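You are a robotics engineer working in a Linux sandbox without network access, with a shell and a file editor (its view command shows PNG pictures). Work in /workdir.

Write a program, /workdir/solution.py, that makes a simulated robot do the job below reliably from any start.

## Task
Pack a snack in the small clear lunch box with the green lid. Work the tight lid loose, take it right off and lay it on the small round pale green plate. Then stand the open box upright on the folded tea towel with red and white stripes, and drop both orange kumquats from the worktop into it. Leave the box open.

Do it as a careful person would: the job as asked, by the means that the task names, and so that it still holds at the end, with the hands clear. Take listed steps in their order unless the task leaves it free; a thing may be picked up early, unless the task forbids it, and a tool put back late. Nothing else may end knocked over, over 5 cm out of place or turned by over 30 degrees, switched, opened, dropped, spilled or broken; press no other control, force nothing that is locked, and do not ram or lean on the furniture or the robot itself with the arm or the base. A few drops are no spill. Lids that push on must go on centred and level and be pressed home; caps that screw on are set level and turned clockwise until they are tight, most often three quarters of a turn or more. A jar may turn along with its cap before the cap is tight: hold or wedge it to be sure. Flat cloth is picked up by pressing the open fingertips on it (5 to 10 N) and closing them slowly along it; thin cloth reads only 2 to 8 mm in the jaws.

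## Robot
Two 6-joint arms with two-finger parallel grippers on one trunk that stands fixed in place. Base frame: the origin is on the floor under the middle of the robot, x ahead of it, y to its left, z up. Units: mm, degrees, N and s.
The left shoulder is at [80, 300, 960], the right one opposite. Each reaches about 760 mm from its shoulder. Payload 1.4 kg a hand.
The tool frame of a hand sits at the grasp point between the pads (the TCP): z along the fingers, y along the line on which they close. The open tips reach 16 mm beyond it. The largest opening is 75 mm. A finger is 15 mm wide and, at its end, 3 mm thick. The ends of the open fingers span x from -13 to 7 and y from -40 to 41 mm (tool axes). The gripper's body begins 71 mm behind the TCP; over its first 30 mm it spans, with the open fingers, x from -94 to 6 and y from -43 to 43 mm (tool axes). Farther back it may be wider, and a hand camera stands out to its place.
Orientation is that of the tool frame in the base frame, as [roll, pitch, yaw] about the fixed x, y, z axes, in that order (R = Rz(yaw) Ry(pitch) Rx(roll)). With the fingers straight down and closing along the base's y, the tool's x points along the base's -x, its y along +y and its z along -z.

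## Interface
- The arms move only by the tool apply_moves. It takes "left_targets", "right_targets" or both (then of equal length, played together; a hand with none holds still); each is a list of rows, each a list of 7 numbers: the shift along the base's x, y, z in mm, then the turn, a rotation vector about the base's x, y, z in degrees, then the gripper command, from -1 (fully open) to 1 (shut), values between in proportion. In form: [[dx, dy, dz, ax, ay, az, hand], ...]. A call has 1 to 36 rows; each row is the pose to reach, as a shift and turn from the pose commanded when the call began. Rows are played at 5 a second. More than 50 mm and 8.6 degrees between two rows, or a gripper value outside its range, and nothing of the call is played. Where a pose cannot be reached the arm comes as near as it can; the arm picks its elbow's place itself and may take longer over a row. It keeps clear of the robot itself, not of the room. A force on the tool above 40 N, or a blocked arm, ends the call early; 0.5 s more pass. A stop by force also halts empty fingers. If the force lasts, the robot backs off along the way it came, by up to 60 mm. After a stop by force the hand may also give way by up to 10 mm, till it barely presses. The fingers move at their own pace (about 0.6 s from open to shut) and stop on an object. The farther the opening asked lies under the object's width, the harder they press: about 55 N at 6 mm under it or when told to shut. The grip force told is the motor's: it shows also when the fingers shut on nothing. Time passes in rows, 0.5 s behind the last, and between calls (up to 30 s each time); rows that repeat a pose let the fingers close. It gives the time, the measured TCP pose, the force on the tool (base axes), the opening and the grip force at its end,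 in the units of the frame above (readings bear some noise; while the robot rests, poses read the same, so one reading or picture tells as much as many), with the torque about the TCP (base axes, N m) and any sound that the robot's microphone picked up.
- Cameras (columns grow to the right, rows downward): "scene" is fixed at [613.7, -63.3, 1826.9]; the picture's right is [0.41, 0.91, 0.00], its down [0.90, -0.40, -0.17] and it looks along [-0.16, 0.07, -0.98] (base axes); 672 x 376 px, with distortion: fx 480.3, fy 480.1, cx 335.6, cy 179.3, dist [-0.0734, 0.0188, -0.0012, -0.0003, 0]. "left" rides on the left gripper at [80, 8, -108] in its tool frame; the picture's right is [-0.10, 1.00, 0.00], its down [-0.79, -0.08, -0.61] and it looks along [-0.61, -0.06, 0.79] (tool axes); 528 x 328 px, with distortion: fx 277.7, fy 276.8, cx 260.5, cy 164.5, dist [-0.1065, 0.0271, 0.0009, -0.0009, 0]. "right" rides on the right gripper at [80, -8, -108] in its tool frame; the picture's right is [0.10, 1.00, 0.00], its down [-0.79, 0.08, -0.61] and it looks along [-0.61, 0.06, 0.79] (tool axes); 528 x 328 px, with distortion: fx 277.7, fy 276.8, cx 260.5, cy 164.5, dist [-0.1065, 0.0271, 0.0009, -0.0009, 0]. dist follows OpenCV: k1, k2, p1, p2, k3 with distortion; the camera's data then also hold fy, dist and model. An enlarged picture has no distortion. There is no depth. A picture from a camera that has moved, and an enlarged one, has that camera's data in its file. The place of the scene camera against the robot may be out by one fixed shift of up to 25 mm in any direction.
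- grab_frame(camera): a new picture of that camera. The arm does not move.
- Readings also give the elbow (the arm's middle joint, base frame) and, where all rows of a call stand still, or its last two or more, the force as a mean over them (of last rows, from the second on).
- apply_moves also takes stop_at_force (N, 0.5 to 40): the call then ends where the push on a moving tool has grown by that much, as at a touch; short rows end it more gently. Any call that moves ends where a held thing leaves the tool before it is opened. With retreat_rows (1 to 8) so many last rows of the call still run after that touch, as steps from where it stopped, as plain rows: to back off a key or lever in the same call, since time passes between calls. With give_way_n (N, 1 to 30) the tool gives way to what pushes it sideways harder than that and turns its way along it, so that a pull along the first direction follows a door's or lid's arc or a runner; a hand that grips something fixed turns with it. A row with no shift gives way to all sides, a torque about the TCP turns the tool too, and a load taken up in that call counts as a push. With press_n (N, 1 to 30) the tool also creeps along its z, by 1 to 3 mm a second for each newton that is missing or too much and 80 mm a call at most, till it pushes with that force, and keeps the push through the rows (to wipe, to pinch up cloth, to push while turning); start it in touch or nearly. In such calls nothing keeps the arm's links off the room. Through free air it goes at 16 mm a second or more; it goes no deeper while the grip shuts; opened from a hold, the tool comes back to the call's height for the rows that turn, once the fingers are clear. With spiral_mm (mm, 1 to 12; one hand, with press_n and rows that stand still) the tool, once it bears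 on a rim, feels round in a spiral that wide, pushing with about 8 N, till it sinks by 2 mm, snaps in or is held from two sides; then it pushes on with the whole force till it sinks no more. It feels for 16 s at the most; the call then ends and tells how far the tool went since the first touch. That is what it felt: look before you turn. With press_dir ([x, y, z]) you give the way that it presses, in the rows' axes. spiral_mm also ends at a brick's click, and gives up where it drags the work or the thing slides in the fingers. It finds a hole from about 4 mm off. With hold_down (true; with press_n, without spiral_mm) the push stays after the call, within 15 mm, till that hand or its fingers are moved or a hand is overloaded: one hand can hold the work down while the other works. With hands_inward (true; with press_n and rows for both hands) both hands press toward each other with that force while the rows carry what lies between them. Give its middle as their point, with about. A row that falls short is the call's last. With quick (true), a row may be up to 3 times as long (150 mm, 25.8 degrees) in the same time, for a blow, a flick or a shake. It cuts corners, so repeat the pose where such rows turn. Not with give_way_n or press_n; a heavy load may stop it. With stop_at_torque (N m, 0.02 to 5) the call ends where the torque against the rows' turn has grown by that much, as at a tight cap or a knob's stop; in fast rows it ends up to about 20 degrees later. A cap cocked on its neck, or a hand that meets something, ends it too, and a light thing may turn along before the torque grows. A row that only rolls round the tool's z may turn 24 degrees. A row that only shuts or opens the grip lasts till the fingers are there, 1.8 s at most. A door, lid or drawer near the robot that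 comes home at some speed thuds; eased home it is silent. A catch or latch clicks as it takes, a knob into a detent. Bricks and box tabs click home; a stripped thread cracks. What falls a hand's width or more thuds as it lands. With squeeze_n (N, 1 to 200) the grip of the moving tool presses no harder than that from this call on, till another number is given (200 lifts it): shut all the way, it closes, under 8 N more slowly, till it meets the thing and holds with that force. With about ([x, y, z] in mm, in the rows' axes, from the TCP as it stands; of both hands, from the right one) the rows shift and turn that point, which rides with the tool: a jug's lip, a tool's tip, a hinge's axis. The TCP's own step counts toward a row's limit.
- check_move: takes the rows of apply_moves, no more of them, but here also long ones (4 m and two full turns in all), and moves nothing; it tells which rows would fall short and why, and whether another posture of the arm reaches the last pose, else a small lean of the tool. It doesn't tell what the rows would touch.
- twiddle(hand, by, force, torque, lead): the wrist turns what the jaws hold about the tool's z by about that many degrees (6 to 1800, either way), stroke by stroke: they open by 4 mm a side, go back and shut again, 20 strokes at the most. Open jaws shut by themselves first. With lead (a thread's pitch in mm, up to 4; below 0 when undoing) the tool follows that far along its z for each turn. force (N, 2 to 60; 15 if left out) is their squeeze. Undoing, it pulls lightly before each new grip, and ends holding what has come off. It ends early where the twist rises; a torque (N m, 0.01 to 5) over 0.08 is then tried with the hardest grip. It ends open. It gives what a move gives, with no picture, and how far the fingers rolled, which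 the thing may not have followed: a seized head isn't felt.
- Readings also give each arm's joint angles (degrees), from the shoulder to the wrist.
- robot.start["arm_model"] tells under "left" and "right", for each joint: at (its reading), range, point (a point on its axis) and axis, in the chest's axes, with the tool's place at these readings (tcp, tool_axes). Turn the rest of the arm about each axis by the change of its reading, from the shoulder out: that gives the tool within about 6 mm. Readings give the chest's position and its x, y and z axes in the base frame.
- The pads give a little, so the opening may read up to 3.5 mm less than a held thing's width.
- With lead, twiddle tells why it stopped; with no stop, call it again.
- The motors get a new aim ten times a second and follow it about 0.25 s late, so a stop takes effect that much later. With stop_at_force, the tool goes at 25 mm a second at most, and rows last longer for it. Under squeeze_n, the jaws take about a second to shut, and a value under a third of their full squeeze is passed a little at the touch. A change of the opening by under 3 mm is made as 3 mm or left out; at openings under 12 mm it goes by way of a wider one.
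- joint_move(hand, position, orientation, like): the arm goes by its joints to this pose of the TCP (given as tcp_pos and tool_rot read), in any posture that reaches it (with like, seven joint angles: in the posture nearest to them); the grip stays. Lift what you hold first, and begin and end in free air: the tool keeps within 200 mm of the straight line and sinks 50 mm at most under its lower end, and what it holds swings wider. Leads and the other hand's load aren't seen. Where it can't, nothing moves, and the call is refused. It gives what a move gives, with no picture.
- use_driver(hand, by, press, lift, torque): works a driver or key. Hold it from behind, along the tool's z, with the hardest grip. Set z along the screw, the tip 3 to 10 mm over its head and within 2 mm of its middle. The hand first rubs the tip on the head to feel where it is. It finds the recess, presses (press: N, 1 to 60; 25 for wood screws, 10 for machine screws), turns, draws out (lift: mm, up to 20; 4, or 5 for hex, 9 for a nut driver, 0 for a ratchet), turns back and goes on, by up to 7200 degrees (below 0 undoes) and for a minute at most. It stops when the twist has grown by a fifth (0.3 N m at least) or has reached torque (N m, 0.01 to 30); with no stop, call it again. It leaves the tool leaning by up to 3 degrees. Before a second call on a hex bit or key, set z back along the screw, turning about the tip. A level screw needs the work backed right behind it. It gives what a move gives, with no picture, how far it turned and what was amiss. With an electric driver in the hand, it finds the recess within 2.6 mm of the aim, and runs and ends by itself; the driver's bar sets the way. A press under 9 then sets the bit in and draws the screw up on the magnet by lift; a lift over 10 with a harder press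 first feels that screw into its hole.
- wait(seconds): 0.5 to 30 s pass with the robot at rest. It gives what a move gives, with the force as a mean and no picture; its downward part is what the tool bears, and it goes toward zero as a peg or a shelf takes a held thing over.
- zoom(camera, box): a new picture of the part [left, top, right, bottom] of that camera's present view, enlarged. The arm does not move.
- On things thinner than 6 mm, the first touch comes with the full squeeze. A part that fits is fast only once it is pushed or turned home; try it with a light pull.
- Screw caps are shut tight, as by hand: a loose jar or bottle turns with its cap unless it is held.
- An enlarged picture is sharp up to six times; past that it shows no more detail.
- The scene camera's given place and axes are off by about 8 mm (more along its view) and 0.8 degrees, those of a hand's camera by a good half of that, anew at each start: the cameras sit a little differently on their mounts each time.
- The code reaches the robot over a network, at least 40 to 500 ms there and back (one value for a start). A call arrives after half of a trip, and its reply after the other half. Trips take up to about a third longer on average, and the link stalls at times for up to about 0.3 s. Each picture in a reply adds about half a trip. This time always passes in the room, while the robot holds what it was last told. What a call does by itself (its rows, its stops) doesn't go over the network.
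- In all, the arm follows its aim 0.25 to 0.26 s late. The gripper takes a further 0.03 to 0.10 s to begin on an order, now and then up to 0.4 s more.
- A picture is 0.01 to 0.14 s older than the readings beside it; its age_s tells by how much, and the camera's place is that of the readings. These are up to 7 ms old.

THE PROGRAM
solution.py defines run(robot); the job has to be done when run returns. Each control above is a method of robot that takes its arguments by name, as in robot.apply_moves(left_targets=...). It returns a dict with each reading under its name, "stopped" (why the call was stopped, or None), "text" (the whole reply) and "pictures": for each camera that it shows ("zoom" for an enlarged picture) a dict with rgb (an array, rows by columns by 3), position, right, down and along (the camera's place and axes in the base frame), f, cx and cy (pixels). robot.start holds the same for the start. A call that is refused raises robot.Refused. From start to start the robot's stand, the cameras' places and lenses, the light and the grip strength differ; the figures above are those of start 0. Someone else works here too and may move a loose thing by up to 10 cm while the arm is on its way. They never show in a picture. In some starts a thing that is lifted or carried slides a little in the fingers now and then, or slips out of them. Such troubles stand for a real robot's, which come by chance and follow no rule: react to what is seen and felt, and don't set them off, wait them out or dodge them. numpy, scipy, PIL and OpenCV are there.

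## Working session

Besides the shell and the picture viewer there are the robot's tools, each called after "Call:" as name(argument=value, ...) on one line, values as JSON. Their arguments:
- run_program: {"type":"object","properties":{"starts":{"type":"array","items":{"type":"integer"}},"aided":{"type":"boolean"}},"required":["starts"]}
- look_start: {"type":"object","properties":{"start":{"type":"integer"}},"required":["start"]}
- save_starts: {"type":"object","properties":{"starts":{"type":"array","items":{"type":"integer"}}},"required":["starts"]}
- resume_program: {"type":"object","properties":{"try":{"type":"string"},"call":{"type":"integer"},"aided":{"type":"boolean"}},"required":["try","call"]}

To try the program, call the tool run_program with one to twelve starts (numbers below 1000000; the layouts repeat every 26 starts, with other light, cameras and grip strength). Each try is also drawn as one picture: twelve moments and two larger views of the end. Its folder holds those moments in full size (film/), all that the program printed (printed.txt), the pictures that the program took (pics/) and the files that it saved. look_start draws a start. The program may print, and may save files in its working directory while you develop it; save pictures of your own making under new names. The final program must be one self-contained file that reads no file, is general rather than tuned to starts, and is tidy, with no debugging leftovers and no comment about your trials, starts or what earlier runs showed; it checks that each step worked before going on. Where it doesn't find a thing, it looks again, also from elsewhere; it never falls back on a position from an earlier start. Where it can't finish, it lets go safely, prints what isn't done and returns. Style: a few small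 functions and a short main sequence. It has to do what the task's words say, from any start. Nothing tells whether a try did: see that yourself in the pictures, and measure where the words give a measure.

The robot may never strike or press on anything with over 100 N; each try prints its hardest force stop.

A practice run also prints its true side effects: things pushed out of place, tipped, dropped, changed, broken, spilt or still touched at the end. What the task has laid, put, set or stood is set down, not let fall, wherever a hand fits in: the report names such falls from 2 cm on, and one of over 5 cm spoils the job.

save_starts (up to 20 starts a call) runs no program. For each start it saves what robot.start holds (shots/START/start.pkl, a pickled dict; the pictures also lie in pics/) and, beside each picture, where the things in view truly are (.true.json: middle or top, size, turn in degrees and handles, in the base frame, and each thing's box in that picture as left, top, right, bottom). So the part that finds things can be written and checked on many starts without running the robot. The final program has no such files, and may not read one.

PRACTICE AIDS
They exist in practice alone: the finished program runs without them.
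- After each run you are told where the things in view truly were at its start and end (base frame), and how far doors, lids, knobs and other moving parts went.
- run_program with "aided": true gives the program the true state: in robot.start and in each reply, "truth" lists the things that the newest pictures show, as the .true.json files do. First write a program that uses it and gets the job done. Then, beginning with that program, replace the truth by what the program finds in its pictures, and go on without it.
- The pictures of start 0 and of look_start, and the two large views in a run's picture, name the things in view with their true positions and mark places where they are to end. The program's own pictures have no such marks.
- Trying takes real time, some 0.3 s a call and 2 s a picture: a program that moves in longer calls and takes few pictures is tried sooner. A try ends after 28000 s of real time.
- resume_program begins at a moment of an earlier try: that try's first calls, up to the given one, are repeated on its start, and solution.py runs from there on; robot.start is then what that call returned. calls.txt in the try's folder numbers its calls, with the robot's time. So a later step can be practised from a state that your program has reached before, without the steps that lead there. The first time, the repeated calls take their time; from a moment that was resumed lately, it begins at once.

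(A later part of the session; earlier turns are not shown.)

Call:
run_program(starts=[91,92,93,94,95,96,97,98,99,100,101,102])

```text
start 91: the program ran to its end; ended at 204 s after 150 calls; force stops 0; side effects: none; picture: runs/059_start91/film.png
truly, at the start (base frame, mm): food box middle [620.0, -30.0, 903.0], turned -90.0 degrees; folded tea towel middle [660.0, 170.0, 878.0], turned -90.0 degrees; kumquat middle [530.0, 70.0, 883.0], turned -90.0 degrees; kumquat middle [529.0, 150.0, 883.0], turned -90.0 degrees; small plate middle [600.0, -230.0, 880.0], turned -90.0 degrees; food box lid middle [620.0, -30.0, 938.0], turned -90.0 degrees; peninsula top drawer middle [737.0, 218.0, 708.0], slid to 0.0 (shut 0.0, open 450.0); rice bowl middle [822.0, -250.0, 897.0], turned -90.0 degrees; peninsula cupboard door middle [539.0, -366.0, 479.0], turned to 0.0 degrees (shut 0.0, open 88.0); tumbler middle [835.0, 280.0, 925.0], turned -90.0 degrees
truly, at the end (base frame, mm): food box middle [656.0, 170.0, 920.0], turned -90.0 degrees; folded tea towel middle [660.0, 170.0, 878.0], turned -90.0 degrees; kumquat middle [652.0, 165.0, 903.0], turned -72.0 degrees; kumquat middle [686.0, 167.0, 903.0], turned -101.0 degrees; food box lid middle [596.0, -234.0, 892.0], turned -90.0 degrees; small plate middle [600.0, -230.0, 880.0], turned -90.0 degrees
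truly, parts that move: peninsula top drawer slides from 0 (shut) to 450 (open) mm: 0 at the start, 0 to 0 on the way, 0 at the end; peninsula cupboard door turns from 0 (shut) to 88 (open) degrees: 0 at the start, 0 to 0 on the way, 0 at the end; peninsula middle drawer slides from 0 (shut) to 450 (open) mm: 0 at the start, 0 to 0 on the way, 0 at the end
Done.

start 92: the program ran to its end; ended at 230 s after 151 calls; force stops 0; side effects: none; picture: runs/059_start92/film.png
truly, at the start (base frame, mm): food box middle [620.0, -80.0, 903.0], turned -90.0 degrees; folded tea towel middle [660.0, 120.0, 878.0], turned -90.0 degrees; kumquat middle [530.0, 20.0, 883.0], turned -90.0 degrees; kumquat middle [529.0, 100.0, 883.0], turned -90.0 degrees; small plate middle [600.0, -280.0, 880.0], turned -90.0 degrees; food box lid middle [620.0, -80.0, 938.0], turned -90.0 degrees; peninsula top drawer middle [737.0, 168.0, 708.0], slid to 0.0 (shut 0.0, open 450.0); rice bowl middle [822.0, -300.0, 897.0], turned -90.0 degrees; peninsula cupboard door middle [539.0, -416.0, 479.0], turned to 0.0 degrees (shut 0.0, open 88.0)
truly, at the end (base frame, mm): food box middle [648.0, 121.0, 920.0], turned -90.0 degrees; folded tea towel middle [660.0, 120.0, 878.0], turned -90.0 degrees; kumquat middle [650.0, 116.0, 903.0], turned -56.0 degrees; kumquat middle [682.0, 122.0, 903.0], turned -88.0 degrees; food box lid middle [599.0, -281.0, 892.0], turned -88.0 degrees; small plate middle [602.0, -280.0, 880.0], turned -90.0 degrees
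truly, parts that move: peninsula top drawer slides from 0 (shut) to 450 (open) mm: 0 at the start, 0 to 0 on the way, 0 at the end; peninsula cupboard door turns from 0 (shut) to 88 (open) degrees: 0 at the start, 0 to 0 on the way, 0 at the end; peninsula middle drawer slides from 0 (shut) to 450 (open) mm: 0 at the start, 0 to 0 on the way, 0 at the end
Done.

start 93: the program ran to its end; ended at 197 s after 136 calls; force stops 0; side effects: none; picture: runs/059_start93/film.png
truly, at the start (base frame, mm): food box middle [620.0, -130.0, 903.0], turned -90.0 degrees; folded tea towel middle [660.0, 70.0, 878.0], turned -90.0 degrees; kumquat middle [530.0, -30.0, 883.0], turned -90.0 degrees; kumquat middle [529.0, 50.0, 883.0], turned -90.0 degrees; small plate middle [600.0, -330.0, 880.0], turned -90.0 degrees; food box lid middle [620.0, -130.0, 938.0], turned -90.0 degrees; peninsula top drawer middle [737.0, 118.0, 708.0], slid to 0.0 (shut 0.0, open 450.0); rice bowl middle [822.0, -350.0, 897.0], turned -90.0 degrees
truly, at the end (base frame, mm): food box middle [654.0, 66.0, 920.0], turned -90.0 degrees; folded tea towel middle [660.0, 70.0, 878.0], turned -90.0 degrees; kumquat middle [656.0, 59.0, 903.0], turned -59.0 degrees; kumquat middle [688.0, 58.0, 903.0], turned -91.0 degrees; food box lid middle [601.0, -337.0, 892.0], turned -92.0 degrees; small plate middle [601.0, -330.0, 880.0], turned -90.0 degrees
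truly, parts that move: peninsula top drawer slides from 0 (shut) to 450 (open) mm: 0 at the start, 0 to 0 on the way, 0 at the end; peninsula middle drawer slides from 0 (shut) to 450 (open) mm: 0 at the start, 0 to 0 on the way, 0 at the end
Done.

start 94: the program ran to its end; ended at 184 s after 145 calls; force stops 0; side effects: none; picture: runs/059_start94/film.png
truly, at the start (base frame, mm): food box middle [620.0, -30.0, 903.0], turned -90.0 degrees; folded tea towel middle [660.0, 170.0, 878.0], turned -90.0 degrees; kumquat middle [530.0, 70.0, 883.0], turned -90.0 degrees; kumquat middle [529.0, 150.0, 883.0], turned -90.0 degrees; small plate middle [600.0, -230.0, 880.0], turned -90.0 degrees; food box lid middle [620.0, -30.0, 938.0], turned -90.0 degrees; peninsula top drawer middle [737.0, 218.0, 708.0], slid to 0.0 (shut 0.0, open 450.0); rice bowl middle [822.0, -250.0, 897.0], turned -90.0 degrees; peninsula cupboard door middle [539.0, -366.0, 479.0], turned to 0.0 degrees (shut 0.0, open 88.0); tumbler middle [835.0, 280.0, 925.0], turned -90.0 degrees
truly, at the end (base frame, mm): food box middle [654.0, 170.0, 920.0], turned -89.0 degrees; folded tea towel middle [660.0, 170.0, 878.0], turned -90.0 degrees; kumquat middle [652.0, 169.0, 903.0], turned -74.0 degrees; kumquat middle [689.0, 167.0, 903.0], turned -99.0 degrees; food box lid middle [597.0, -231.0, 892.0], turned -89.0 degrees; small plate middle [601.0, -230.0, 880.0], turned -90.0 degrees
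truly, parts that move: peninsula top drawer slides from 0 (shut) to 450 (open) mm: 0 at the start, 0 to 0 on the way, 0 at the end; peninsula cupboard door turns from 0 (shut) to 88 (open) degrees: 0 at the start, 0 to 0 on the way, 0 at the end; peninsula middle drawer slides from 0 (shut) to 450 (open) mm: 0 at the start, 0 to 0 on the way, 0 at the end
Done.

start 95: the program ran to its end; ended at 200 s after 140 calls; force stops 0; side effects: none; picture: runs/059_start95/film.png
truly, at the start (base frame, mm): food box middle [620.0, -80.0, 903.0], turned -90.0 degrees; folded tea towel middle [660.0, 120.0, 878.0], turned -90.0 degrees; kumquat middle [530.0, 20.0, 883.0], turned -90.0 degrees; kumquat middle [529.0, 100.0, 883.0], turned -90.0 degrees; small plate middle [600.0, -280.0, 880.0], turned -90.0 degrees; food box lid middle [620.0, -80.0, 938.0], turned -90.0 degrees; peninsula top drawer middle [737.0, 168.0, 708.0], slid to 0.0 (shut 0.0, open 450.0); rice bowl middle [822.0, -300.0, 897.0], turned -90.0 degrees; tumbler middle [835.0, 230.0, 925.0], turned -90.0 degrees; peninsula cupboard door middle [539.0, -416.0, 479.0], turned to 0.0 degrees (shut 0.0, open 88.0)
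truly, at the end (base frame, mm): food box middle [661.0, 122.0, 920.0], turned -91.0 degrees; folded tea towel middle [660.0, 120.0, 878.0], turned -90.0 degrees; kumquat middle [662.0, 125.0, 903.0], turned -73.0 degrees; kumquat middle [690.0, 123.0, 903.0], turned -91.0 degrees; food box lid middle [595.0, -281.0, 892.0], turned -88.0 degrees; small plate middle [601.0, -280.0, 880.0], turned -90.0 degrees
truly, parts that move: peninsula top drawer slides from 0 (shut) to 450 (open) mm: 0 at the start, 0 to 0 on the way, 0 at the end; peninsula cupboard door turns from 0 (shut) to 88 (open) degrees: 0 at the start, 0 to 0 on the way, 0 at the end; peninsula middle drawer slides from 0 (shut) to 450 (open) mm: 0 at the start, 0 to 0 on the way, 0 at the end
Done.

start 96: the program ran to its end; ended at 191 s after 134 calls; force stops 0; side effects: none; picture: runs/059_start96/film.png
truly, at the start (base frame, mm): food box middle [620.0, -130.0, 903.0], turned -90.0 degrees; folded tea towel middle [660.0, 70.0, 878.0], turned -90.0 degrees; kumquat middle [530.0, -30.0, 883.0], turned -90.0 degrees; kumquat middle [529.0, 50.0, 883.0], turned -90.0 degrees; small plate middle [600.0, -330.0, 880.0], turned -90.0 degrees; food box lid middle [620.0, -130.0, 938.0], turned -90.0 degrees; peninsula top drawer middle [737.0, 118.0, 708.0], slid to 0.0 (shut 0.0, open 450.0); rice bowl middle [822.0, -350.0, 897.0], turned -90.0 degrees; tumbler middle [845.0, 300.0, 925.0], turned -90.0 degrees
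truly, at the end (base frame, mm): food box middle [661.0, 72.0, 920.0], turned -90.0 degrees; folded tea towel middle [667.0, 74.0, 878.0], turned -88.0 degrees; kumquat middle [665.0, 65.0, 903.0], turned -59.0 degrees; kumquat middle [694.0, 67.0, 903.0], turned -92.0 degrees; food box lid middle [599.0, -333.0, 892.0], turned -91.0 degrees; small plate middle [601.0, -330.0, 880.0], turned -90.0 degrees
truly, parts that move: peninsula top drawer slides from 0 (shut) to 450 (open) mm: 0 at the start, 0 to 0 on the way, 0 at the end; peninsula middle drawer slides from 0 (shut) to 450 (open) mm: 0 at the start, 0 to 0 on the way, 0 at the end; peninsula cupboard door turns from 0 (shut) to 88 (open) degrees: 0 at the start, 0 to 0 on the way, 0 at the end
Done.

start 97: the program ran to its end; ended at 194 s after 140 calls; force stops 0; side effects: none; picture: runs/059_start97/film.png
truly, at the start (base frame, mm): food box middle [620.0, -30.0, 903.0], turned -90.0 degrees; folded tea towel middle [660.0, 170.0, 878.0], turned -90.0 degrees; kumquat middle [530.0, 70.0, 883.0], turned -90.0 degrees; kumquat middle [529.0, 150.0, 883.0], turned -90.0 degrees; small plate middle [600.0, -230.0, 880.0], turned -90.0 degrees; food box lid middle [620.0, -30.0, 938.0], turned -90.0 degrees; peninsula top drawer middle [737.0, 218.0, 708.0], slid to 0.0 (shut 0.0, open 450.0); rice bowl middle [822.0, -250.0, 897.0], turned -90.0 degrees; peninsula cupboard door middle [539.0, -366.0, 479.0], turned to 0.0 degrees (shut 0.0, open 88.0); tumbler middle [835.0, 280.0, 925.0], turned -90.0 degrees
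truly, at the end (base frame, mm): food box middle [661.0, 175.0, 920.0], turned -89.0 degrees; folded tea towel middle [660.0, 170.0, 878.0], turned -90.0 degrees; kumquat middle [659.0, 173.0, 903.0], turned -80.0 degrees; kumquat middle [685.0, 180.0, 904.0], turned -78.0 degrees; food box lid middle [593.0, -232.0, 892.0], turned -88.0 degrees; small plate middle [601.0, -230.0, 880.0], turned -91.0 degrees
truly, parts that move: peninsula top drawer slides from 0 (shut) to 450 (open) mm: 0 at the start, 0 to 0 on the way, 0 at the end; peninsula cupboard door turns from 0 (shut) to 88 (open) degrees: 0 at the start, 0 to 0 on the way, 0 at the end; peninsula middle drawer slides from 0 (shut) to 450 (open) mm: 0 at the start, 0 to 0 on the way, 0 at the end
Done.

start 98: the program ran to its end; ended at 190 s after 146 calls; force stops 0; side effects: none; picture: runs/059_start98/film.png
truly, at the start (base frame, mm): food box middle [620.0, -80.0, 903.0], turned -90.0 degrees; folded tea towel middle [660.0, 120.0, 878.0], turned -90.0 degrees; kumquat middle [530.0, 20.0, 883.0], turned -90.0 degrees; kumquat middle [529.0, 100.0, 883.0], turned -90.0 degrees; small plate middle [600.0, -280.0, 880.0], turned -90.0 degrees; food box lid middle [620.0, -80.0, 938.0], turned -90.0 degrees; peninsula top drawer middle [737.0, 168.0, 708.0], slid to 0.0 (shut 0.0, open 450.0); tumbler middle [835.0, 230.0, 925.0], turned -90.0 degrees; peninsula cupboard door middle [539.0, -416.0, 479.0], turned to 0.0 degrees (shut 0.0, open 88.0)
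truly, at the end (base frame, mm): food box middle [664.0, 116.0, 920.0], turned -90.0 degrees; folded tea towel middle [660.0, 120.0, 878.0], turned -90.0 degrees; kumquat middle [660.0, 112.0, 903.0], turned -72.0 degrees; kumquat middle [685.0, 110.0, 903.0], turned -90.0 degrees; food box lid middle [604.0, -283.0, 892.0], turned -91.0 degrees; small plate middle [601.0, -280.0, 880.0], turned -90.0 degrees
truly, parts that move: peninsula top drawer slides from 0 (shut) to 450 (open) mm: 0 at the start, 0 to 0 on the way, 0 at the end; peninsula cupboard door turns from 0 (shut) to 88 (open) degrees: 0 at the start, 0 to 0 on the way, 0 at the end; peninsula middle drawer slides from 0 (shut) to 450 (open) mm: 0 at the start, 0 to 0 on the way, 0 at the end
Done.

start 99: the program ran to its end; ended at 194 s after 136 calls; force stops 0; side effects: none; picture: runs/059_start99/film.png
truly, at the start (base frame, mm): food box middle [620.0, -80.0, 903.0], turned -90.0 degrees; folded tea towel middle [660.0, 120.0, 878.0], turned -90.0 degrees; kumquat middle [530.0, 20.0, 883.0], turned -90.0 degrees; kumquat middle [529.0, 100.0, 883.0], turned -90.0 degrees; small plate middle [600.0, -280.0, 880.0], turned -90.0 degrees; food box lid middle [620.0, -80.0, 938.0], turned -90.0 degrees; peninsula top drawer middle [737.0, 168.0, 708.0], slid to 0.0 (shut 0.0, open 450.0); rice bowl middle [822.0, -300.0, 897.0], turned -90.0 degrees; tumbler middle [835.0, 230.0, 925.0], turned -90.0 degrees; peninsula cupboard door middle [539.0, -416.0, 479.0], turned to 0.0 degrees (shut 0.0, open 88.0)
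truly, at the end (base frame, mm): food box middle [663.0, 122.0, 920.0], turned -90.0 degrees; folded tea towel middle [660.0, 120.0, 878.0], turned -90.0 degrees; kumquat middle [663.0, 118.0, 903.0], turned -56.0 degrees; kumquat middle [697.0, 117.0, 903.0], turned -97.0 degrees; food box lid middle [604.0, -281.0, 892.0], turned -91.0 degrees; small plate middle [600.0, -280.0, 880.0], turned -90.0 degrees
truly, parts that move: peninsula top drawer slides from 0 (shut) to 450 (open) mm: 0 at the start, 0 to 0 on the way, 0 at the end; peninsula cupboard door turns from 0 (shut) to 88 (open) degrees: 0 at the start, 0 to 0 on the way, 0 at the end; peninsula middle drawer slides from 0 (shut) to 450 (open) mm: 0 at the start, 0 to 0 on the way, 0 at the end
Done.

start 100: the program ran to its end; ended at 217 s after 143 calls; force stops 0; side effects: none; picture: runs/059_start100/film.png
truly, at the start (base frame, mm): food box middle [620.0, -80.0, 903.0], turned -90.0 degrees; folded tea towel middle [660.0, 120.0, 878.0], turned -90.0 degrees; kumquat middle [530.0, 20.0, 883.0], turned -90.0 degrees; kumquat middle [529.0, 100.0, 883.0], turned -90.0 degrees; small plate middle [600.0, -280.0, 880.0], turned -90.0 degrees; food box lid middle [620.0, -80.0, 938.0], turned -90.0 degrees; peninsula top drawer middle [737.0, 168.0, 708.0], slid to 0.0 (shut 0.0, open 450.0); rice bowl middle [822.0, -300.0, 897.0], turned -90.0 degrees; tumbler middle [835.0, 230.0, 925.0], turned -90.0 degrees; peninsula cupboard door middle [539.0, -416.0, 479.0], turned to 0.0 degrees (shut 0.0, open 88.0)
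truly, at the end (base frame, mm): food box middle [660.0, 118.0, 920.0], turned -90.0 degrees; folded tea towel middle [660.0, 120.0, 878.0], turned -90.0 degrees; kumquat middle [661.0, 116.0, 903.0], turned -73.0 degrees; kumquat middle [695.0, 114.0, 903.0], turned -99.0 degrees; food box lid middle [598.0, -277.0, 892.0], turned -88.0 degrees; small plate middle [595.0, -278.0, 880.0], turned -87.0 degrees
truly, parts that move: peninsula top drawer slides from 0 (shut) to 450 (open) mm: 0 at the start, 0 to 0 on the way, 0 at the end; peninsula cupboard door turns from 0 (shut) to 88 (open) degrees: 0 at the start, 0 to 0 on the way, 0 at the end; peninsula middle drawer slides from 0 (shut) to 450 (open) mm: 0 at the start, 0 to 0 on the way, 0 at the end
Done.

start 101: the program ran to its end; ended at 183 s after 142 calls; force stops 0; side effects: none; picture: runs/059_start101/film.png
truly, at the start (base frame, mm): food box middle [620.0, -80.0, 903.0], turned -90.0 degrees; folded tea towel middle [660.0, 120.0, 878.0], turned -90.0 degrees; kumquat middle [530.0, 20.0, 883.0], turned -90.0 degrees; kumquat middle [529.0, 100.0, 883.0], turned -90.0 degrees; small plate middle [600.0, -280.0, 880.0], turned -90.0 degrees; food box lid middle [620.0, -80.0, 938.0], turned -90.0 degrees; peninsula top drawer middle [737.0, 168.0, 708.0], slid to 0.0 (shut 0.0, open 450.0); peninsula cupboard door middle [539.0, -416.0, 479.0], turned to 0.0 degrees (shut 0.0, open 88.0); tumbler middle [835.0, 230.0, 925.0], turned -90.0 degrees
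truly, at the end (base frame, mm): food box middle [662.0, 120.0, 920.0], turned -90.0 degrees; folded tea towel middle [660.0, 120.0, 878.0], turned -90.0 degrees; kumquat middle [658.0, 114.0, 903.0], turned -54.0 degrees; kumquat middle [690.0, 115.0, 903.0], turned -91.0 degrees; food box lid middle [594.0, -282.0, 892.0], turned -89.0 degrees; small plate middle [601.0, -280.0, 880.0], turned -90.0 degrees
truly, parts that move: peninsula top drawer slides from 0 (shut) to 450 (open) mm: 0 at the start, 0 to 0 on the way, 0 at the end; peninsula cupboard door turns from 0 (shut) to 88 (open) degrees: 0 at the start, 0 to 0 on the way, 0 at the end; peninsula middle drawer slides from 0 (shut) to 450 (open) mm: 0 at the start, 0 to 0 on the way, 0 at the end
Done.

start 102: the program ran to its end; ended at 200 s after 154 calls; force stops 0; side effects: none; picture: runs/059_start102/film.png
truly, at the start (base frame, mm): food box middle [620.0, -80.0, 903.0], turned -90.0 degrees; folded tea towel middle [660.0, 120.0, 878.0], turned -90.0 degrees; kumquat middle [530.0, 20.0, 883.0], turned -90.0 degrees; kumquat middle [529.0, 100.0, 883.0], turned -90.0 degrees; small plate middle [600.0, -280.0, 880.0], turned -90.0 degrees; food box lid middle [620.0, -80.0, 938.0], turned -90.0 degrees; peninsula top drawer middle [737.0, 168.0, 708.0], slid to 0.0 (shut 0.0, open 450.0); rice bowl middle [822.0, -300.0, 897.0], turned -90.0 degrees; tumbler middle [835.0, 230.0, 925.0], turned -90.0 degrees; peninsula cupboard door middle [539.0, -416.0, 479.0], turned to 0.0 degrees (shut 0.0, open 88.0)
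truly, at the end (base frame, mm): food box middle [659.0, 118.0, 920.0], turned -90.0 degrees; folded tea towel middle [660.0, 120.0, 878.0], turned -90.0 degrees; kumquat middle [658.0, 116.0, 903.0], turned -71.0 degrees; kumquat middle [693.0, 113.0, 903.0], turned -98.0 degrees; food box lid middle [599.0, -285.0, 892.0], turned -91.0 degrees; small plate middle [601.0, -280.0, 880.0], turned -90.0 degrees
truly, parts that move: peninsula top drawer slides from 0 (shut) to 450 (open) mm: 0 at the start, 0 to 0 on the way, 0 at the end; peninsula cupboard door turns from 0 (shut) to 88 (open) degrees: 0 at the start, 0 to 0 on the way, 0 at the end; peninsula middle drawer slides from 0 (shut) to 450 (open) mm: 0 at the start, 0 to 0 on the way, 0 at the end
Done.
```

Call:
run_program(starts=[103,104,105,106,107,108,109,110,111,112,113,114])

```text
start 103: the program ran to its end; ended at 203 s after 147 calls; force stops 0; side effects: none; picture: runs/060_start103/film.png
truly, at the start (base frame, mm): food box middle [620.0, -80.0, 903.0], turned -90.0 degrees; folded tea towel middle [660.0, 120.0, 878.0], turned -90.0 degrees; kumquat middle [530.0, 20.0, 883.0], turned -90.0 degrees; kumquat middle [529.0, 100.0, 883.0], turned -90.0 degrees; small plate middle [600.0, -280.0, 880.0], turned -90.0 degrees; food box lid middle [620.0, -80.0, 938.0], turned -90.0 degrees; peninsula top drawer middle [737.0, 168.0, 708.0], slid to 0.0 (shut 0.0, open 450.0); rice bowl middle [822.0, -300.0, 897.0], turned -90.0 degrees; tumbler middle [835.0, 230.0, 925.0], turned -90.0 degrees; peninsula cupboard door middle [539.0, -416.0, 479.0], turned to 0.0 degrees (shut 0.0, open 88.0)
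truly, at the end (base frame, mm): food box middle [661.0, 118.0, 920.0], turned -90.0 degrees; folded tea towel middle [660.0, 120.0, 878.0], turned -90.0 degrees; kumquat middle [663.0, 103.0, 903.0], turned -65.0 degrees; kumquat middle [696.0, 113.0, 903.0], turned -97.0 degrees; food box lid middle [598.0, -281.0, 892.0], turned -90.0 degrees; small plate middle [601.0, -280.0, 880.0], turned -90.0 degrees
truly, parts that move: peninsula top drawer slides from 0 (shut) to 450 (open) mm: 0 at the start, 0 to 0 on the way, 0 at the end; peninsula cupboard door turns from 0 (shut) to 88 (open) degrees: 0 at the start, 0 to 0 on the way, 0 at the end; peninsula middle drawer slides from 0 (shut) to 450 (open) mm: 0 at the start, 0 to 0 on the way, 0 at the end
Done.

start 104: the program ran to its end; ended at 196 s after 144 calls; force stops 0; side effects: none; picture: runs/060_start104/film.png
truly, at the start (base frame, mm): food box middle [620.0, -130.0, 903.0], turned -90.0 degrees; folded tea towel middle [660.0, 70.0, 878.0], turned -90.0 degrees; kumquat middle [530.0, -30.0, 883.0], turned -90.0 degrees; kumquat middle [529.0, 50.0, 883.0], turned -90.0 degrees; small plate middle [600.0, -330.0, 880.0], turned -90.0 degrees; food box lid middle [620.0, -130.0, 938.0], turned -90.0 degrees; peninsula top drawer middle [737.0, 118.0, 708.0], slid to 0.0 (shut 0.0, open 450.0); rice bowl middle [822.0, -350.0, 897.0], turned -90.0 degrees; tumbler middle [845.0, 300.0, 925.0], turned -90.0 degrees
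truly, at the end (base frame, mm): food box middle [661.0, 69.0, 920.0], turned -90.0 degrees; folded tea towel middle [660.0, 70.0, 878.0], turned -90.0 degrees; kumquat middle [666.0, 57.0, 903.0], turned -65.0 degrees; kumquat middle [694.0, 62.0, 903.0], turned -78.0 degrees; food box lid middle [598.0, -335.0, 892.0], turned -90.0 degrees; small plate middle [602.0, -330.0, 880.0], turned -90.0 degrees
truly, parts that move: peninsula top drawer slides from 0 (shut) to 450 (open) mm: 0 at the start, 0 to 0 on the way, 0 at the end; peninsula cupboard door turns from 0 (shut) to 88 (open) degrees: 0 at the start, 0 to 0 on the way, 0 at the end; peninsula middle drawer slides from 0 (shut) to 450 (open) mm: 0 at the start, 0 to 0 on the way, 0 at the end
Done.

start 105: the program ran to its end; ended at 228 s after 150 calls; force stops 0; side effects: none; picture: runs/060_start105/film.png
truly, at the start (base frame, mm): food box middle [620.0, -30.0, 903.0], turned -90.0 degrees; folded tea towel middle [660.0, 170.0, 878.0], turned -90.0 degrees; kumquat middle [530.0, 70.0, 883.0], turned -90.0 degrees; kumquat middle [529.0, 150.0, 883.0], turned -90.0 degrees; small plate middle [600.0, -230.0, 880.0], turned -90.0 degrees; food box lid middle [620.0, -30.0, 938.0], turned -90.0 degrees; peninsula top drawer middle [737.0, 218.0, 708.0], slid to 0.0 (shut 0.0, open 450.0); rice bowl middle [822.0, -250.0, 897.0], turned -90.0 degrees; peninsula cupboard door middle [539.0, -366.0, 479.0], turned to 0.0 degrees (shut 0.0, open 88.0)
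truly, at the end (base frame, mm): food box middle [663.0, 175.0, 920.0], turned -90.0 degrees; folded tea towel middle [660.0, 170.0, 878.0], turned -90.0 degrees; kumquat middle [627.0, 144.0, 902.0], turned -9.0 degrees; kumquat middle [674.0, 178.0, 904.0], turned -83.0 degrees; food box lid middle [601.0, -230.0, 892.0], turned -90.0 degrees; small plate middle [601.0, -230.0, 880.0], turned -90.0 degrees
truly, parts that move: peninsula top drawer slides from 0 (shut) to 450 (open) mm: 0 at the start, 0 to 0 on the way, 0 at the end; peninsula cupboard door turns from 0 (shut) to 88 (open) degrees: 0 at the start, 0 to 0 on the way, 0 at the end; peninsula middle drawer slides from 0 (shut) to 450 (open) mm: 0 at the start, 0 to 0 on the way, 0 at the end
Done.

start 106: the program ran to its end; ended at 309 s after 176 calls; force stops 0; side effects: none; picture: runs/060_start106/film.png
truly, at the start (base frame, mm): food box middle [620.0, -80.0, 903.0], turned -90.0 degrees; folded tea towel middle [660.0, 120.0, 878.0], turned -90.0 degrees; kumquat middle [530.0, 20.0, 883.0], turned -90.0 degrees; kumquat middle [529.0, 100.0, 883.0], turned -90.0 degrees; small plate middle [600.0, -280.0, 880.0], turned -90.0 degrees; food box lid middle [620.0, -80.0, 938.0], turned -90.0 degrees; peninsula top drawer middle [737.0, 168.0, 708.0], slid to 0.0 (shut 0.0, open 450.0); rice bowl middle [822.0, -300.0, 897.0], turned -90.0 degrees; tumbler middle [835.0, 230.0, 925.0], turned -90.0 degrees; peninsula cupboard door middle [539.0, -416.0, 479.0], turned to 0.0 degrees (shut 0.0, open 88.0)
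truly, at the end (base frame, mm): food box middle [660.0, 116.0, 920.0], turned -91.0 degrees; folded tea towel middle [660.0, 120.0, 878.0], turned -90.0 degrees; kumquat middle [662.0, 114.0, 903.0], turned -73.0 degrees; kumquat middle [691.0, 111.0, 903.0], turned -102.0 degrees; food box lid middle [601.0, -284.0, 892.0], turned -91.0 degrees; small plate middle [601.0, -280.0, 880.0], turned -90.0 degrees
truly, parts that move: peninsula top drawer slides from 0 (shut) to 450 (open) mm: 0 at the start, 0 to 0 on the way, 0 at the end; peninsula cupboard door turns from 0 (shut) to 88 (open) degrees: 0 at the start, 0 to 0 on the way, 0 at the end; peninsula middle drawer slides from 0 (shut) to 450 (open) mm: 0 at the start, 0 to 0 on the way, 0 at the end
free_lid: the lid was moved
Done.

start 107: the program ran to its end; ended at 190 s after 138 calls; force stops 0; side effects: none; picture: runs/060_start107/film.png
truly, at the start (base frame, mm): food box middle [620.0, -130.0, 903.0], turned -90.0 degrees; folded tea towel middle [660.0, 70.0, 878.0], turned -90.0 degrees; kumquat middle [530.0, -30.0, 883.0], turned -90.0 degrees; kumquat middle [529.0, 50.0, 883.0], turned -90.0 degrees; small plate middle [600.0, -330.0, 880.0], turned -90.0 degrees; food box lid middle [620.0, -130.0, 938.0], turned -90.0 degrees; rice bowl middle [822.0, -350.0, 897.0], turned -90.0 degrees; peninsula top drawer middle [737.0, 118.0, 708.0], slid to 0.0 (shut 0.0, open 450.0); tumbler middle [845.0, 300.0, 925.0], turned -90.0 degrees
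truly, at the end (base frame, mm): food box middle [657.0, 72.0, 920.0], turned -91.0 degrees; folded tea towel middle [660.0, 70.0, 878.0], turned -90.0 degrees; kumquat middle [664.0, 74.0, 903.0], turned -69.0 degrees; kumquat middle [690.0, 68.0, 904.0], turned -78.0 degrees; food box lid middle [598.0, -335.0, 892.0], turned -91.0 degrees; small plate middle [601.0, -330.0, 880.0], turned -90.0 degrees
truly, parts that move: peninsula top drawer slides from 0 (shut) to 450 (open) mm: 0 at the start, 0 to 0 on the way, 0 at the end; peninsula middle drawer slides from 0 (shut) to 450 (open) mm: 0 at the start, 0 to 0 on the way, 0 at the end; peninsula cupboard door turns from 0 (shut) to 88 (open) degrees: 0 at the start, 0 to 0 on the way, 0 at the end
Done.

start 108: the program ran to its end; ended at 197 s after 155 calls; force stops 0; side effects: none; picture: runs/060_start108/film.png
truly, at the start (base frame, mm): food box middle [620.0, -30.0, 903.0], turned -90.0 degrees; folded tea towel middle [660.0, 170.0, 878.0], turned -90.0 degrees; kumquat middle [530.0, 70.0, 883.0], turned -90.0 degrees; kumquat middle [529.0, 150.0, 883.0], turned -90.0 degrees; small plate middle [600.0, -230.0, 880.0], turned -90.0 degrees; food box lid middle [620.0, -30.0, 938.0], turned -90.0 degrees; peninsula top drawer middle [737.0, 218.0, 708.0], slid to 0.0 (shut 0.0, open 450.0); rice bowl middle [822.0, -250.0, 897.0], turned -90.0 degrees; peninsula cupboard door middle [539.0, -366.0, 479.0], turned to 0.0 degrees (shut 0.0, open 88.0); tumbler middle [835.0, 280.0, 925.0], turned -90.0 degrees
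truly, at the end (base frame, mm): food box middle [660.0, 173.0, 920.0], turned -90.0 degrees; folded tea towel middle [660.0, 170.0, 878.0], turned -90.0 degrees; kumquat middle [659.0, 179.0, 903.0], turned -74.0 degrees; kumquat middle [695.0, 167.0, 903.0], turned -104.0 degrees; food box lid middle [599.0, -234.0, 892.0], turned -89.0 degrees; small plate middle [600.0, -230.0, 880.0], turned -90.0 degrees
truly, parts that move: peninsula top drawer slides from 0 (shut) to 450 (open) mm: 0 at the start, 0 to 0 on the way, 0 at the end; peninsula cupboard door turns from 0 (shut) to 88 (open) degrees: 0 at the start, 0 to 0 on the way, 0 at the end; peninsula middle drawer slides from 0 (shut) to 450 (open) mm: 0 at the start, 0 to 0 on the way, 0 at the end
Done.

start 109: the program ran to its end; ended at 270 s after 158 calls; force stops 0; side effects: none; picture: runs/060_start109/film.png
truly, at the start (base frame, mm): food box middle [620.0, -80.0, 903.0], turned -90.0 degrees; folded tea towel middle [660.0, 120.0, 878.0], turned -90.0 degrees; kumquat middle [530.0, 20.0, 883.0], turned -90.0 degrees; kumquat middle [529.0, 100.0, 883.0], turned -90.0 degrees; small plate middle [600.0, -280.0, 880.0], turned -90.0 degrees; food box lid middle [620.0, -80.0, 938.0], turned -90.0 degrees; peninsula top drawer middle [737.0, 168.0, 708.0], slid to 0.0 (shut 0.0, open 450.0); rice bowl middle [822.0, -300.0, 897.0], turned -90.0 degrees; peninsula cupboard door middle [539.0, -416.0, 479.0], turned to 0.0 degrees (shut 0.0, open 88.0)
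truly, at the end (base frame, mm): food box middle [663.0, 123.0, 920.0], turned -91.0 degrees; folded tea towel middle [660.0, 120.0, 878.0], turned -90.0 degrees; kumquat middle [664.0, 118.0, 903.0], turned -71.0 degrees; kumquat middle [697.0, 120.0, 903.0], turned -101.0 degrees; food box lid middle [603.0, -281.0, 892.0], turned -88.0 degrees; small plate middle [601.0, -280.0, 880.0], turned -90.0 degrees
truly, parts that move: peninsula top drawer slides from 0 (shut) to 450 (open) mm: 0 at the start, 0 to 0 on the way, 0 at the end; peninsula cupboard door turns from 0 (shut) to 88 (open) degrees: 0 at the start, 0 to 0 on the way, 0 at the end; peninsula middle drawer slides from 0 (shut) to 450 (open) mm: 0 at the start, 0 to 0 on the way, 0 at the end
free_lid: the right hand took hold of nothing
Done.

start 110: the program ran to its end; ended at 228 s after 155 calls; force stops 0; side effects: none; picture: runs/060_start110/film.png
truly, at the start (base frame, mm): food box middle [620.0, -130.0, 903.0], turned -90.0 degrees; folded tea towel middle [660.0, 70.0, 878.0], turned -90.0 degrees; kumquat middle [530.0, -30.0, 883.0], turned -90.0 degrees; kumquat middle [529.0, 50.0, 883.0], turned -90.0 degrees; small plate middle [600.0, -330.0, 880.0], turned -90.0 degrees; food box lid middle [620.0, -130.0, 938.0], turned -90.0 degrees; peninsula top drawer middle [737.0, 118.0, 708.0], slid to 0.0 (shut 0.0, open 450.0); rice bowl middle [822.0, -350.0, 897.0], turned -90.0 degrees
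truly, at the end (base frame, mm): food box middle [659.0, 72.0, 920.0], turned -90.0 degrees; folded tea towel middle [660.0, 70.0, 878.0], turned -90.0 degrees; kumquat middle [664.0, 67.0, 903.0], turned -69.0 degrees; kumquat middle [692.0, 67.0, 903.0], turned -84.0 degrees; food box lid middle [600.0, -327.0, 892.0], turned -90.0 degrees; small plate middle [602.0, -330.0, 880.0], turned -90.0 degrees
truly, parts that move: peninsula top drawer slides from 0 (shut) to 450 (open) mm: 0 at the start, 0 to 0 on the way, 0 at the end; peninsula middle drawer slides from 0 (shut) to 450 (open) mm: 0 at the start, 0 to 0 on the way, 0 at the end
Done.

start 111: the program ran to its end; ended at 218 s after 147 calls; force stops 0; side effects: none; picture: runs/060_start111/film.png
truly, at the start (base frame, mm): food box middle [620.0, -30.0, 903.0], turned -90.0 degrees; folded tea towel middle [660.0, 170.0, 878.0], turned -90.0 degrees; kumquat middle [530.0, 70.0, 883.0], turned -90.0 degrees; kumquat middle [529.0, 150.0, 883.0], turned -90.0 degrees; small plate middle [600.0, -230.0, 880.0], turned -90.0 degrees; food box lid middle [620.0, -30.0, 938.0], turned -90.0 degrees; peninsula top drawer middle [737.0, 218.0, 708.0], slid to 0.0 (shut 0.0, open 450.0); peninsula cupboard door middle [539.0, -366.0, 479.0], turned to 0.0 degrees (shut 0.0, open 88.0); tumbler middle [835.0, 280.0, 925.0], turned -90.0 degrees
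truly, at the end (base frame, mm): food box middle [665.0, 166.0, 920.0], turned -90.0 degrees; folded tea towel middle [660.0, 170.0, 878.0], turned -90.0 degrees; kumquat middle [666.0, 162.0, 903.0], turned -73.0 degrees; kumquat middle [693.0, 164.0, 903.0], turned -99.0 degrees; food box lid middle [601.0, -234.0, 892.0], turned -92.0 degrees; small plate middle [602.0, -230.0, 880.0], turned -90.0 degrees
truly, parts that move: peninsula top drawer slides from 0 (shut) to 450 (open) mm: 0 at the start, 0 to 0 on the way, 0 at the end; peninsula cupboard door turns from 0 (shut) to 88 (open) degrees: 0 at the start, 0 to 0 on the way, 0 at the end; peninsula middle drawer slides from 0 (shut) to 450 (open) mm: 0 at the start, 0 to 0 on the way, 0 at the end
Done.

start 112: the program ran to its end; ended at 183 s after 138 calls; force stops 0; side effects: none; picture: runs/060_start112/film.png
truly, at the start (base frame, mm): food box middle [620.0, -80.0, 903.0], turned -90.0 degrees; folded tea towel middle [660.0, 120.0, 878.0], turned -90.0 degrees; kumquat middle [530.0, 20.0, 883.0], turned -90.0 degrees; kumquat middle [529.0, 100.0, 883.0], turned -90.0 degrees; small plate middle [600.0, -280.0, 880.0], turned -90.0 degrees; food box lid middle [620.0, -80.0, 938.0], turned -90.0 degrees; peninsula top drawer middle [737.0, 168.0, 708.0], slid to 0.0 (shut 0.0, open 450.0); rice bowl middle [822.0, -300.0, 897.0], turned -90.0 degrees; tumbler middle [835.0, 230.0, 925.0], turned -90.0 degrees; peninsula cupboard door middle [539.0, -416.0, 479.0], turned to 0.0 degrees (shut 0.0, open 88.0); tumbler middle [845.0, 350.0, 925.0], turned -90.0 degrees
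truly, at the end (base frame, mm): food box middle [658.0, 119.0, 920.0], turned -90.0 degrees; folded tea towel middle [660.0, 120.0, 878.0], turned -90.0 degrees; kumquat middle [657.0, 119.0, 903.0], turned -72.0 degrees; kumquat middle [689.0, 115.0, 903.0], turned -90.0 degrees; food box lid middle [600.0, -282.0, 892.0], turned -91.0 degrees; small plate middle [601.0, -280.0, 880.0], turned -90.0 degrees
truly, parts that move: peninsula top drawer slides from 0 (shut) to 450 (open) mm: 0 at the start, 0 to 0 on the way, 0 at the end; peninsula cupboard door turns from 0 (shut) to 88 (open) degrees: 0 at the start, 0 to 0 on the way, 0 at the end; peninsula middle drawer slides from 0 (shut) to 450 (open) mm: 0 at the start, 0 to 0 on the way, 0 at the end
Done.

start 113: the program ran to its end; ended at 185 s after 138 calls; force stops 0; side effects: none; picture: runs/060_start113/film.png
truly, at the start (base frame, mm): food box middle [620.0, -130.0, 903.0], turned -90.0 degrees; folded tea towel middle [660.0, 70.0, 878.0], turned -90.0 degrees; kumquat middle [530.0, -30.0, 883.0], turned -90.0 degrees; kumquat middle [529.0, 50.0, 883.0], turned -90.0 degrees; small plate middle [600.0, -330.0, 880.0], turned -90.0 degrees; food box lid middle [620.0, -130.0, 938.0], turned -90.0 degrees; peninsula top drawer middle [737.0, 118.0, 708.0], slid to 0.0 (shut 0.0, open 450.0); rice bowl middle [822.0, -350.0, 897.0], turned -90.0 degrees; tumbler middle [845.0, 300.0, 925.0], turned -90.0 degrees
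truly, at the end (base frame, mm): food box middle [656.0, 74.0, 920.0], turned -91.0 degrees; folded tea towel middle [660.0, 70.0, 878.0], turned -90.0 degrees; kumquat middle [660.0, 69.0, 903.0], turned -67.0 degrees; kumquat middle [690.0, 73.0, 904.0], turned -78.0 degrees; food box lid middle [598.0, -330.0, 892.0], turned -90.0 degrees; small plate middle [600.0, -330.0, 880.0], turned -90.0 degrees
truly, parts that move: peninsula top drawer slides from 0 (shut) to 450 (open) mm: 0 at the start, 0 to 0 on the way, 0 at the end; peninsula middle drawer slides from 0 (shut) to 450 (open) mm: 0 at the start, 0 to 0 on the way, 0 at the end; peninsula cupboard door turns from 0 (shut) to 88 (open) degrees: 0 at the start, 0 to 0 on the way, 0 at the end
Done.

start 114: the program ran to its end; ended at 213 s after 149 calls; force stops 0; side effects: none; picture: runs/060_start114/film.png
truly, at the start (base frame, mm): food box middle [620.0, -30.0, 903.0], turned -90.0 degrees; folded tea towel middle [660.0, 170.0, 878.0], turned -90.0 degrees; kumquat middle [530.0, 70.0, 883.0], turned -90.0 degrees; kumquat middle [529.0, 150.0, 883.0], turned -90.0 degrees; small plate middle [600.0, -230.0, 880.0], turned -90.0 degrees; food box lid middle [620.0, -30.0, 938.0], turned -90.0 degrees; peninsula top drawer middle [737.0, 218.0, 708.0], slid to 0.0 (shut 0.0, open 450.0); rice bowl middle [822.0, -250.0, 897.0], turned -90.0 degrees; peninsula cupboard door middle [539.0, -366.0, 479.0], turned to 0.0 degrees (shut 0.0, open 88.0); tumbler middle [835.0, 280.0, 925.0], turned -90.0 degrees
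truly, at the end (base frame, mm): food box middle [661.0, 170.0, 920.0], turned -90.0 degrees; folded tea towel middle [660.0, 170.0, 878.0], turned -90.0 degrees; kumquat middle [666.0, 171.0, 903.0], turned -74.0 degrees; kumquat middle [696.0, 164.0, 903.0], turned -96.0 degrees; food box lid middle [605.0, -231.0, 892.0], turned -92.0 degrees; small plate middle [601.0, -230.0, 880.0], turned -90.0 degrees
truly, parts that move: peninsula top drawer slides from 0 (shut) to 450 (open) mm: 0 at the start, 0 to 0 on the way, 0 at the end; peninsula cupboard door turns from 0 (shut) to 88 (open) degrees: 0 at the start, 0 to 0 on the way, 0 at the end; peninsula middle drawer slides from 0 (shut) to 450 (open) mm: 0 at the start, 0 to 0 on the way, 0 at the end
Done.
```

View /workdir/runs/059_start96/film.png

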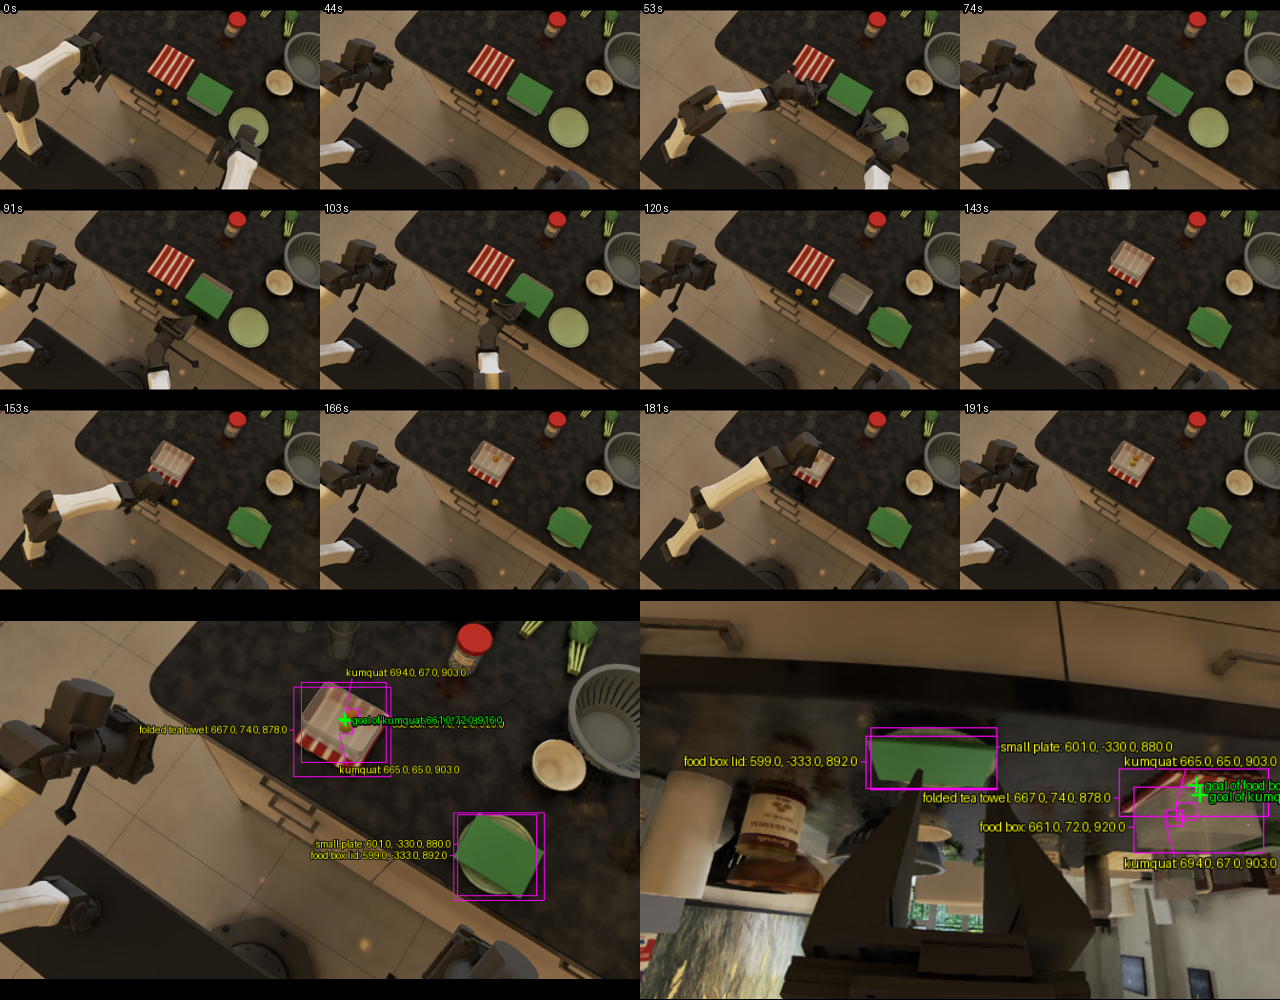

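```bash
cd /workdir; python3 -c "
import cv2,numpy as np,glob
out=[]
for r,N in (('060_start106',40),('060_start109',24)):
    fs=[f for f in sorted(glob.glob('runs/%s/pics/*_scene.png'%r))][5:5+N]
    im=cv2.imread(fs[0]).astype(int); m=(im[...,1]-np.maximum(im[...,0],im[...,2])>25).astype(np.uint8)
    n,l,s,c=cv2.connectedComponentsWithStats(m); x,y=c[1+s[1:,4].argmax()].astype(int)
    for f in fs:
        t=cv2.resize(cv2.imread(f)[y-60:y+60,x-75:x+75],None,fx=1.4,fy=1.4); t=np.clip(t*1.5,0,255).astype(np.uint8)
        cv2.putText(t,r[-3:]+':'+f.split('/')[-1][:3],(3,14),0,0.45,(255,255,255),1); out.append(t)
cv2.imwrite('/tmp/m.png',np.vstack([np.hstack(out[i:i+8]) for i in range(0,64,8)]))
"; md5sum solution.py; grep -n "open(\|pickle\|truth\|print(" solution.py
```

```text
e80ef36a8dd502ffb7d8c1b53dda5c59  solution.py
943:            print(f"{step.__name__}: {trouble}")
959:        print("Done.")
962:        print(f"Gave up: {trouble}. Not done: {'; '.join(words for _, words in steps)}.")
```

View /tmp/m.png

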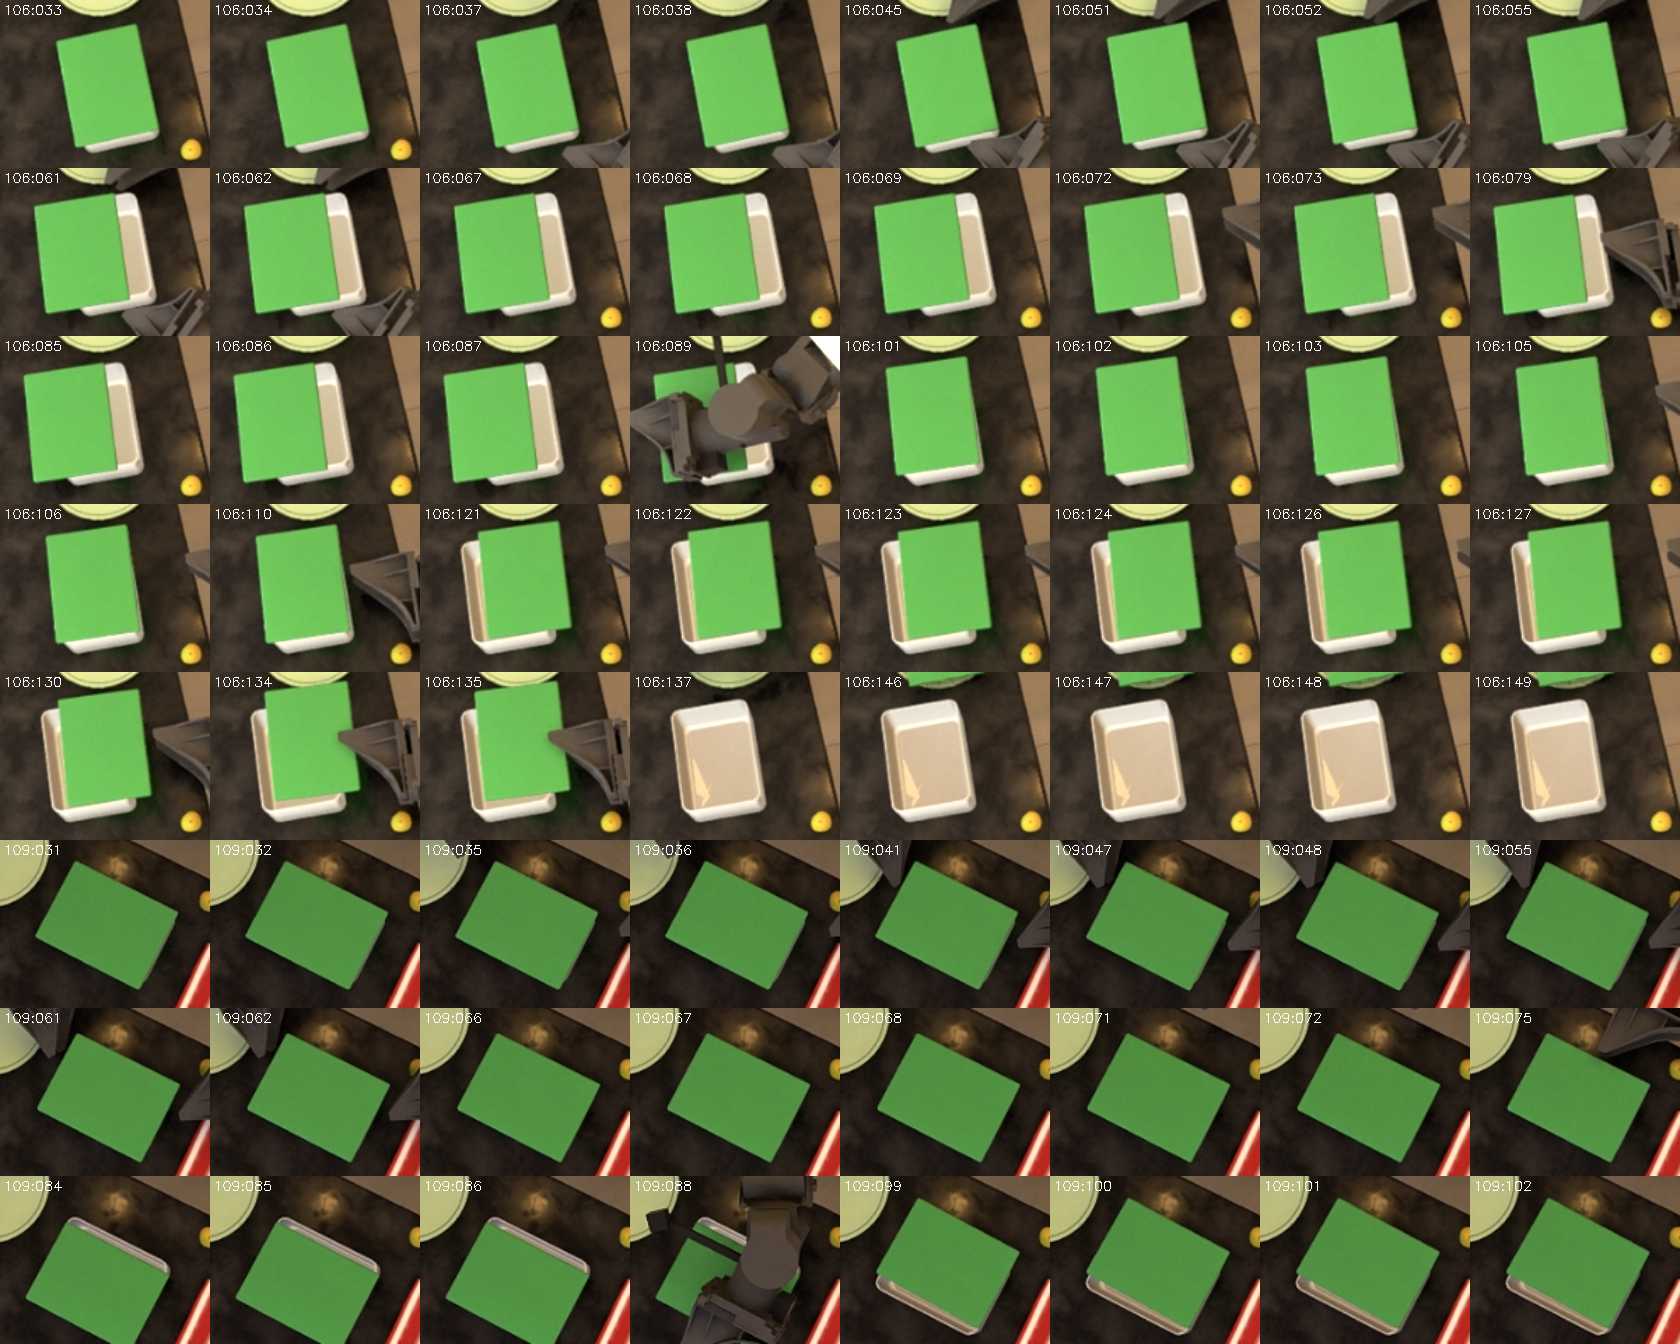

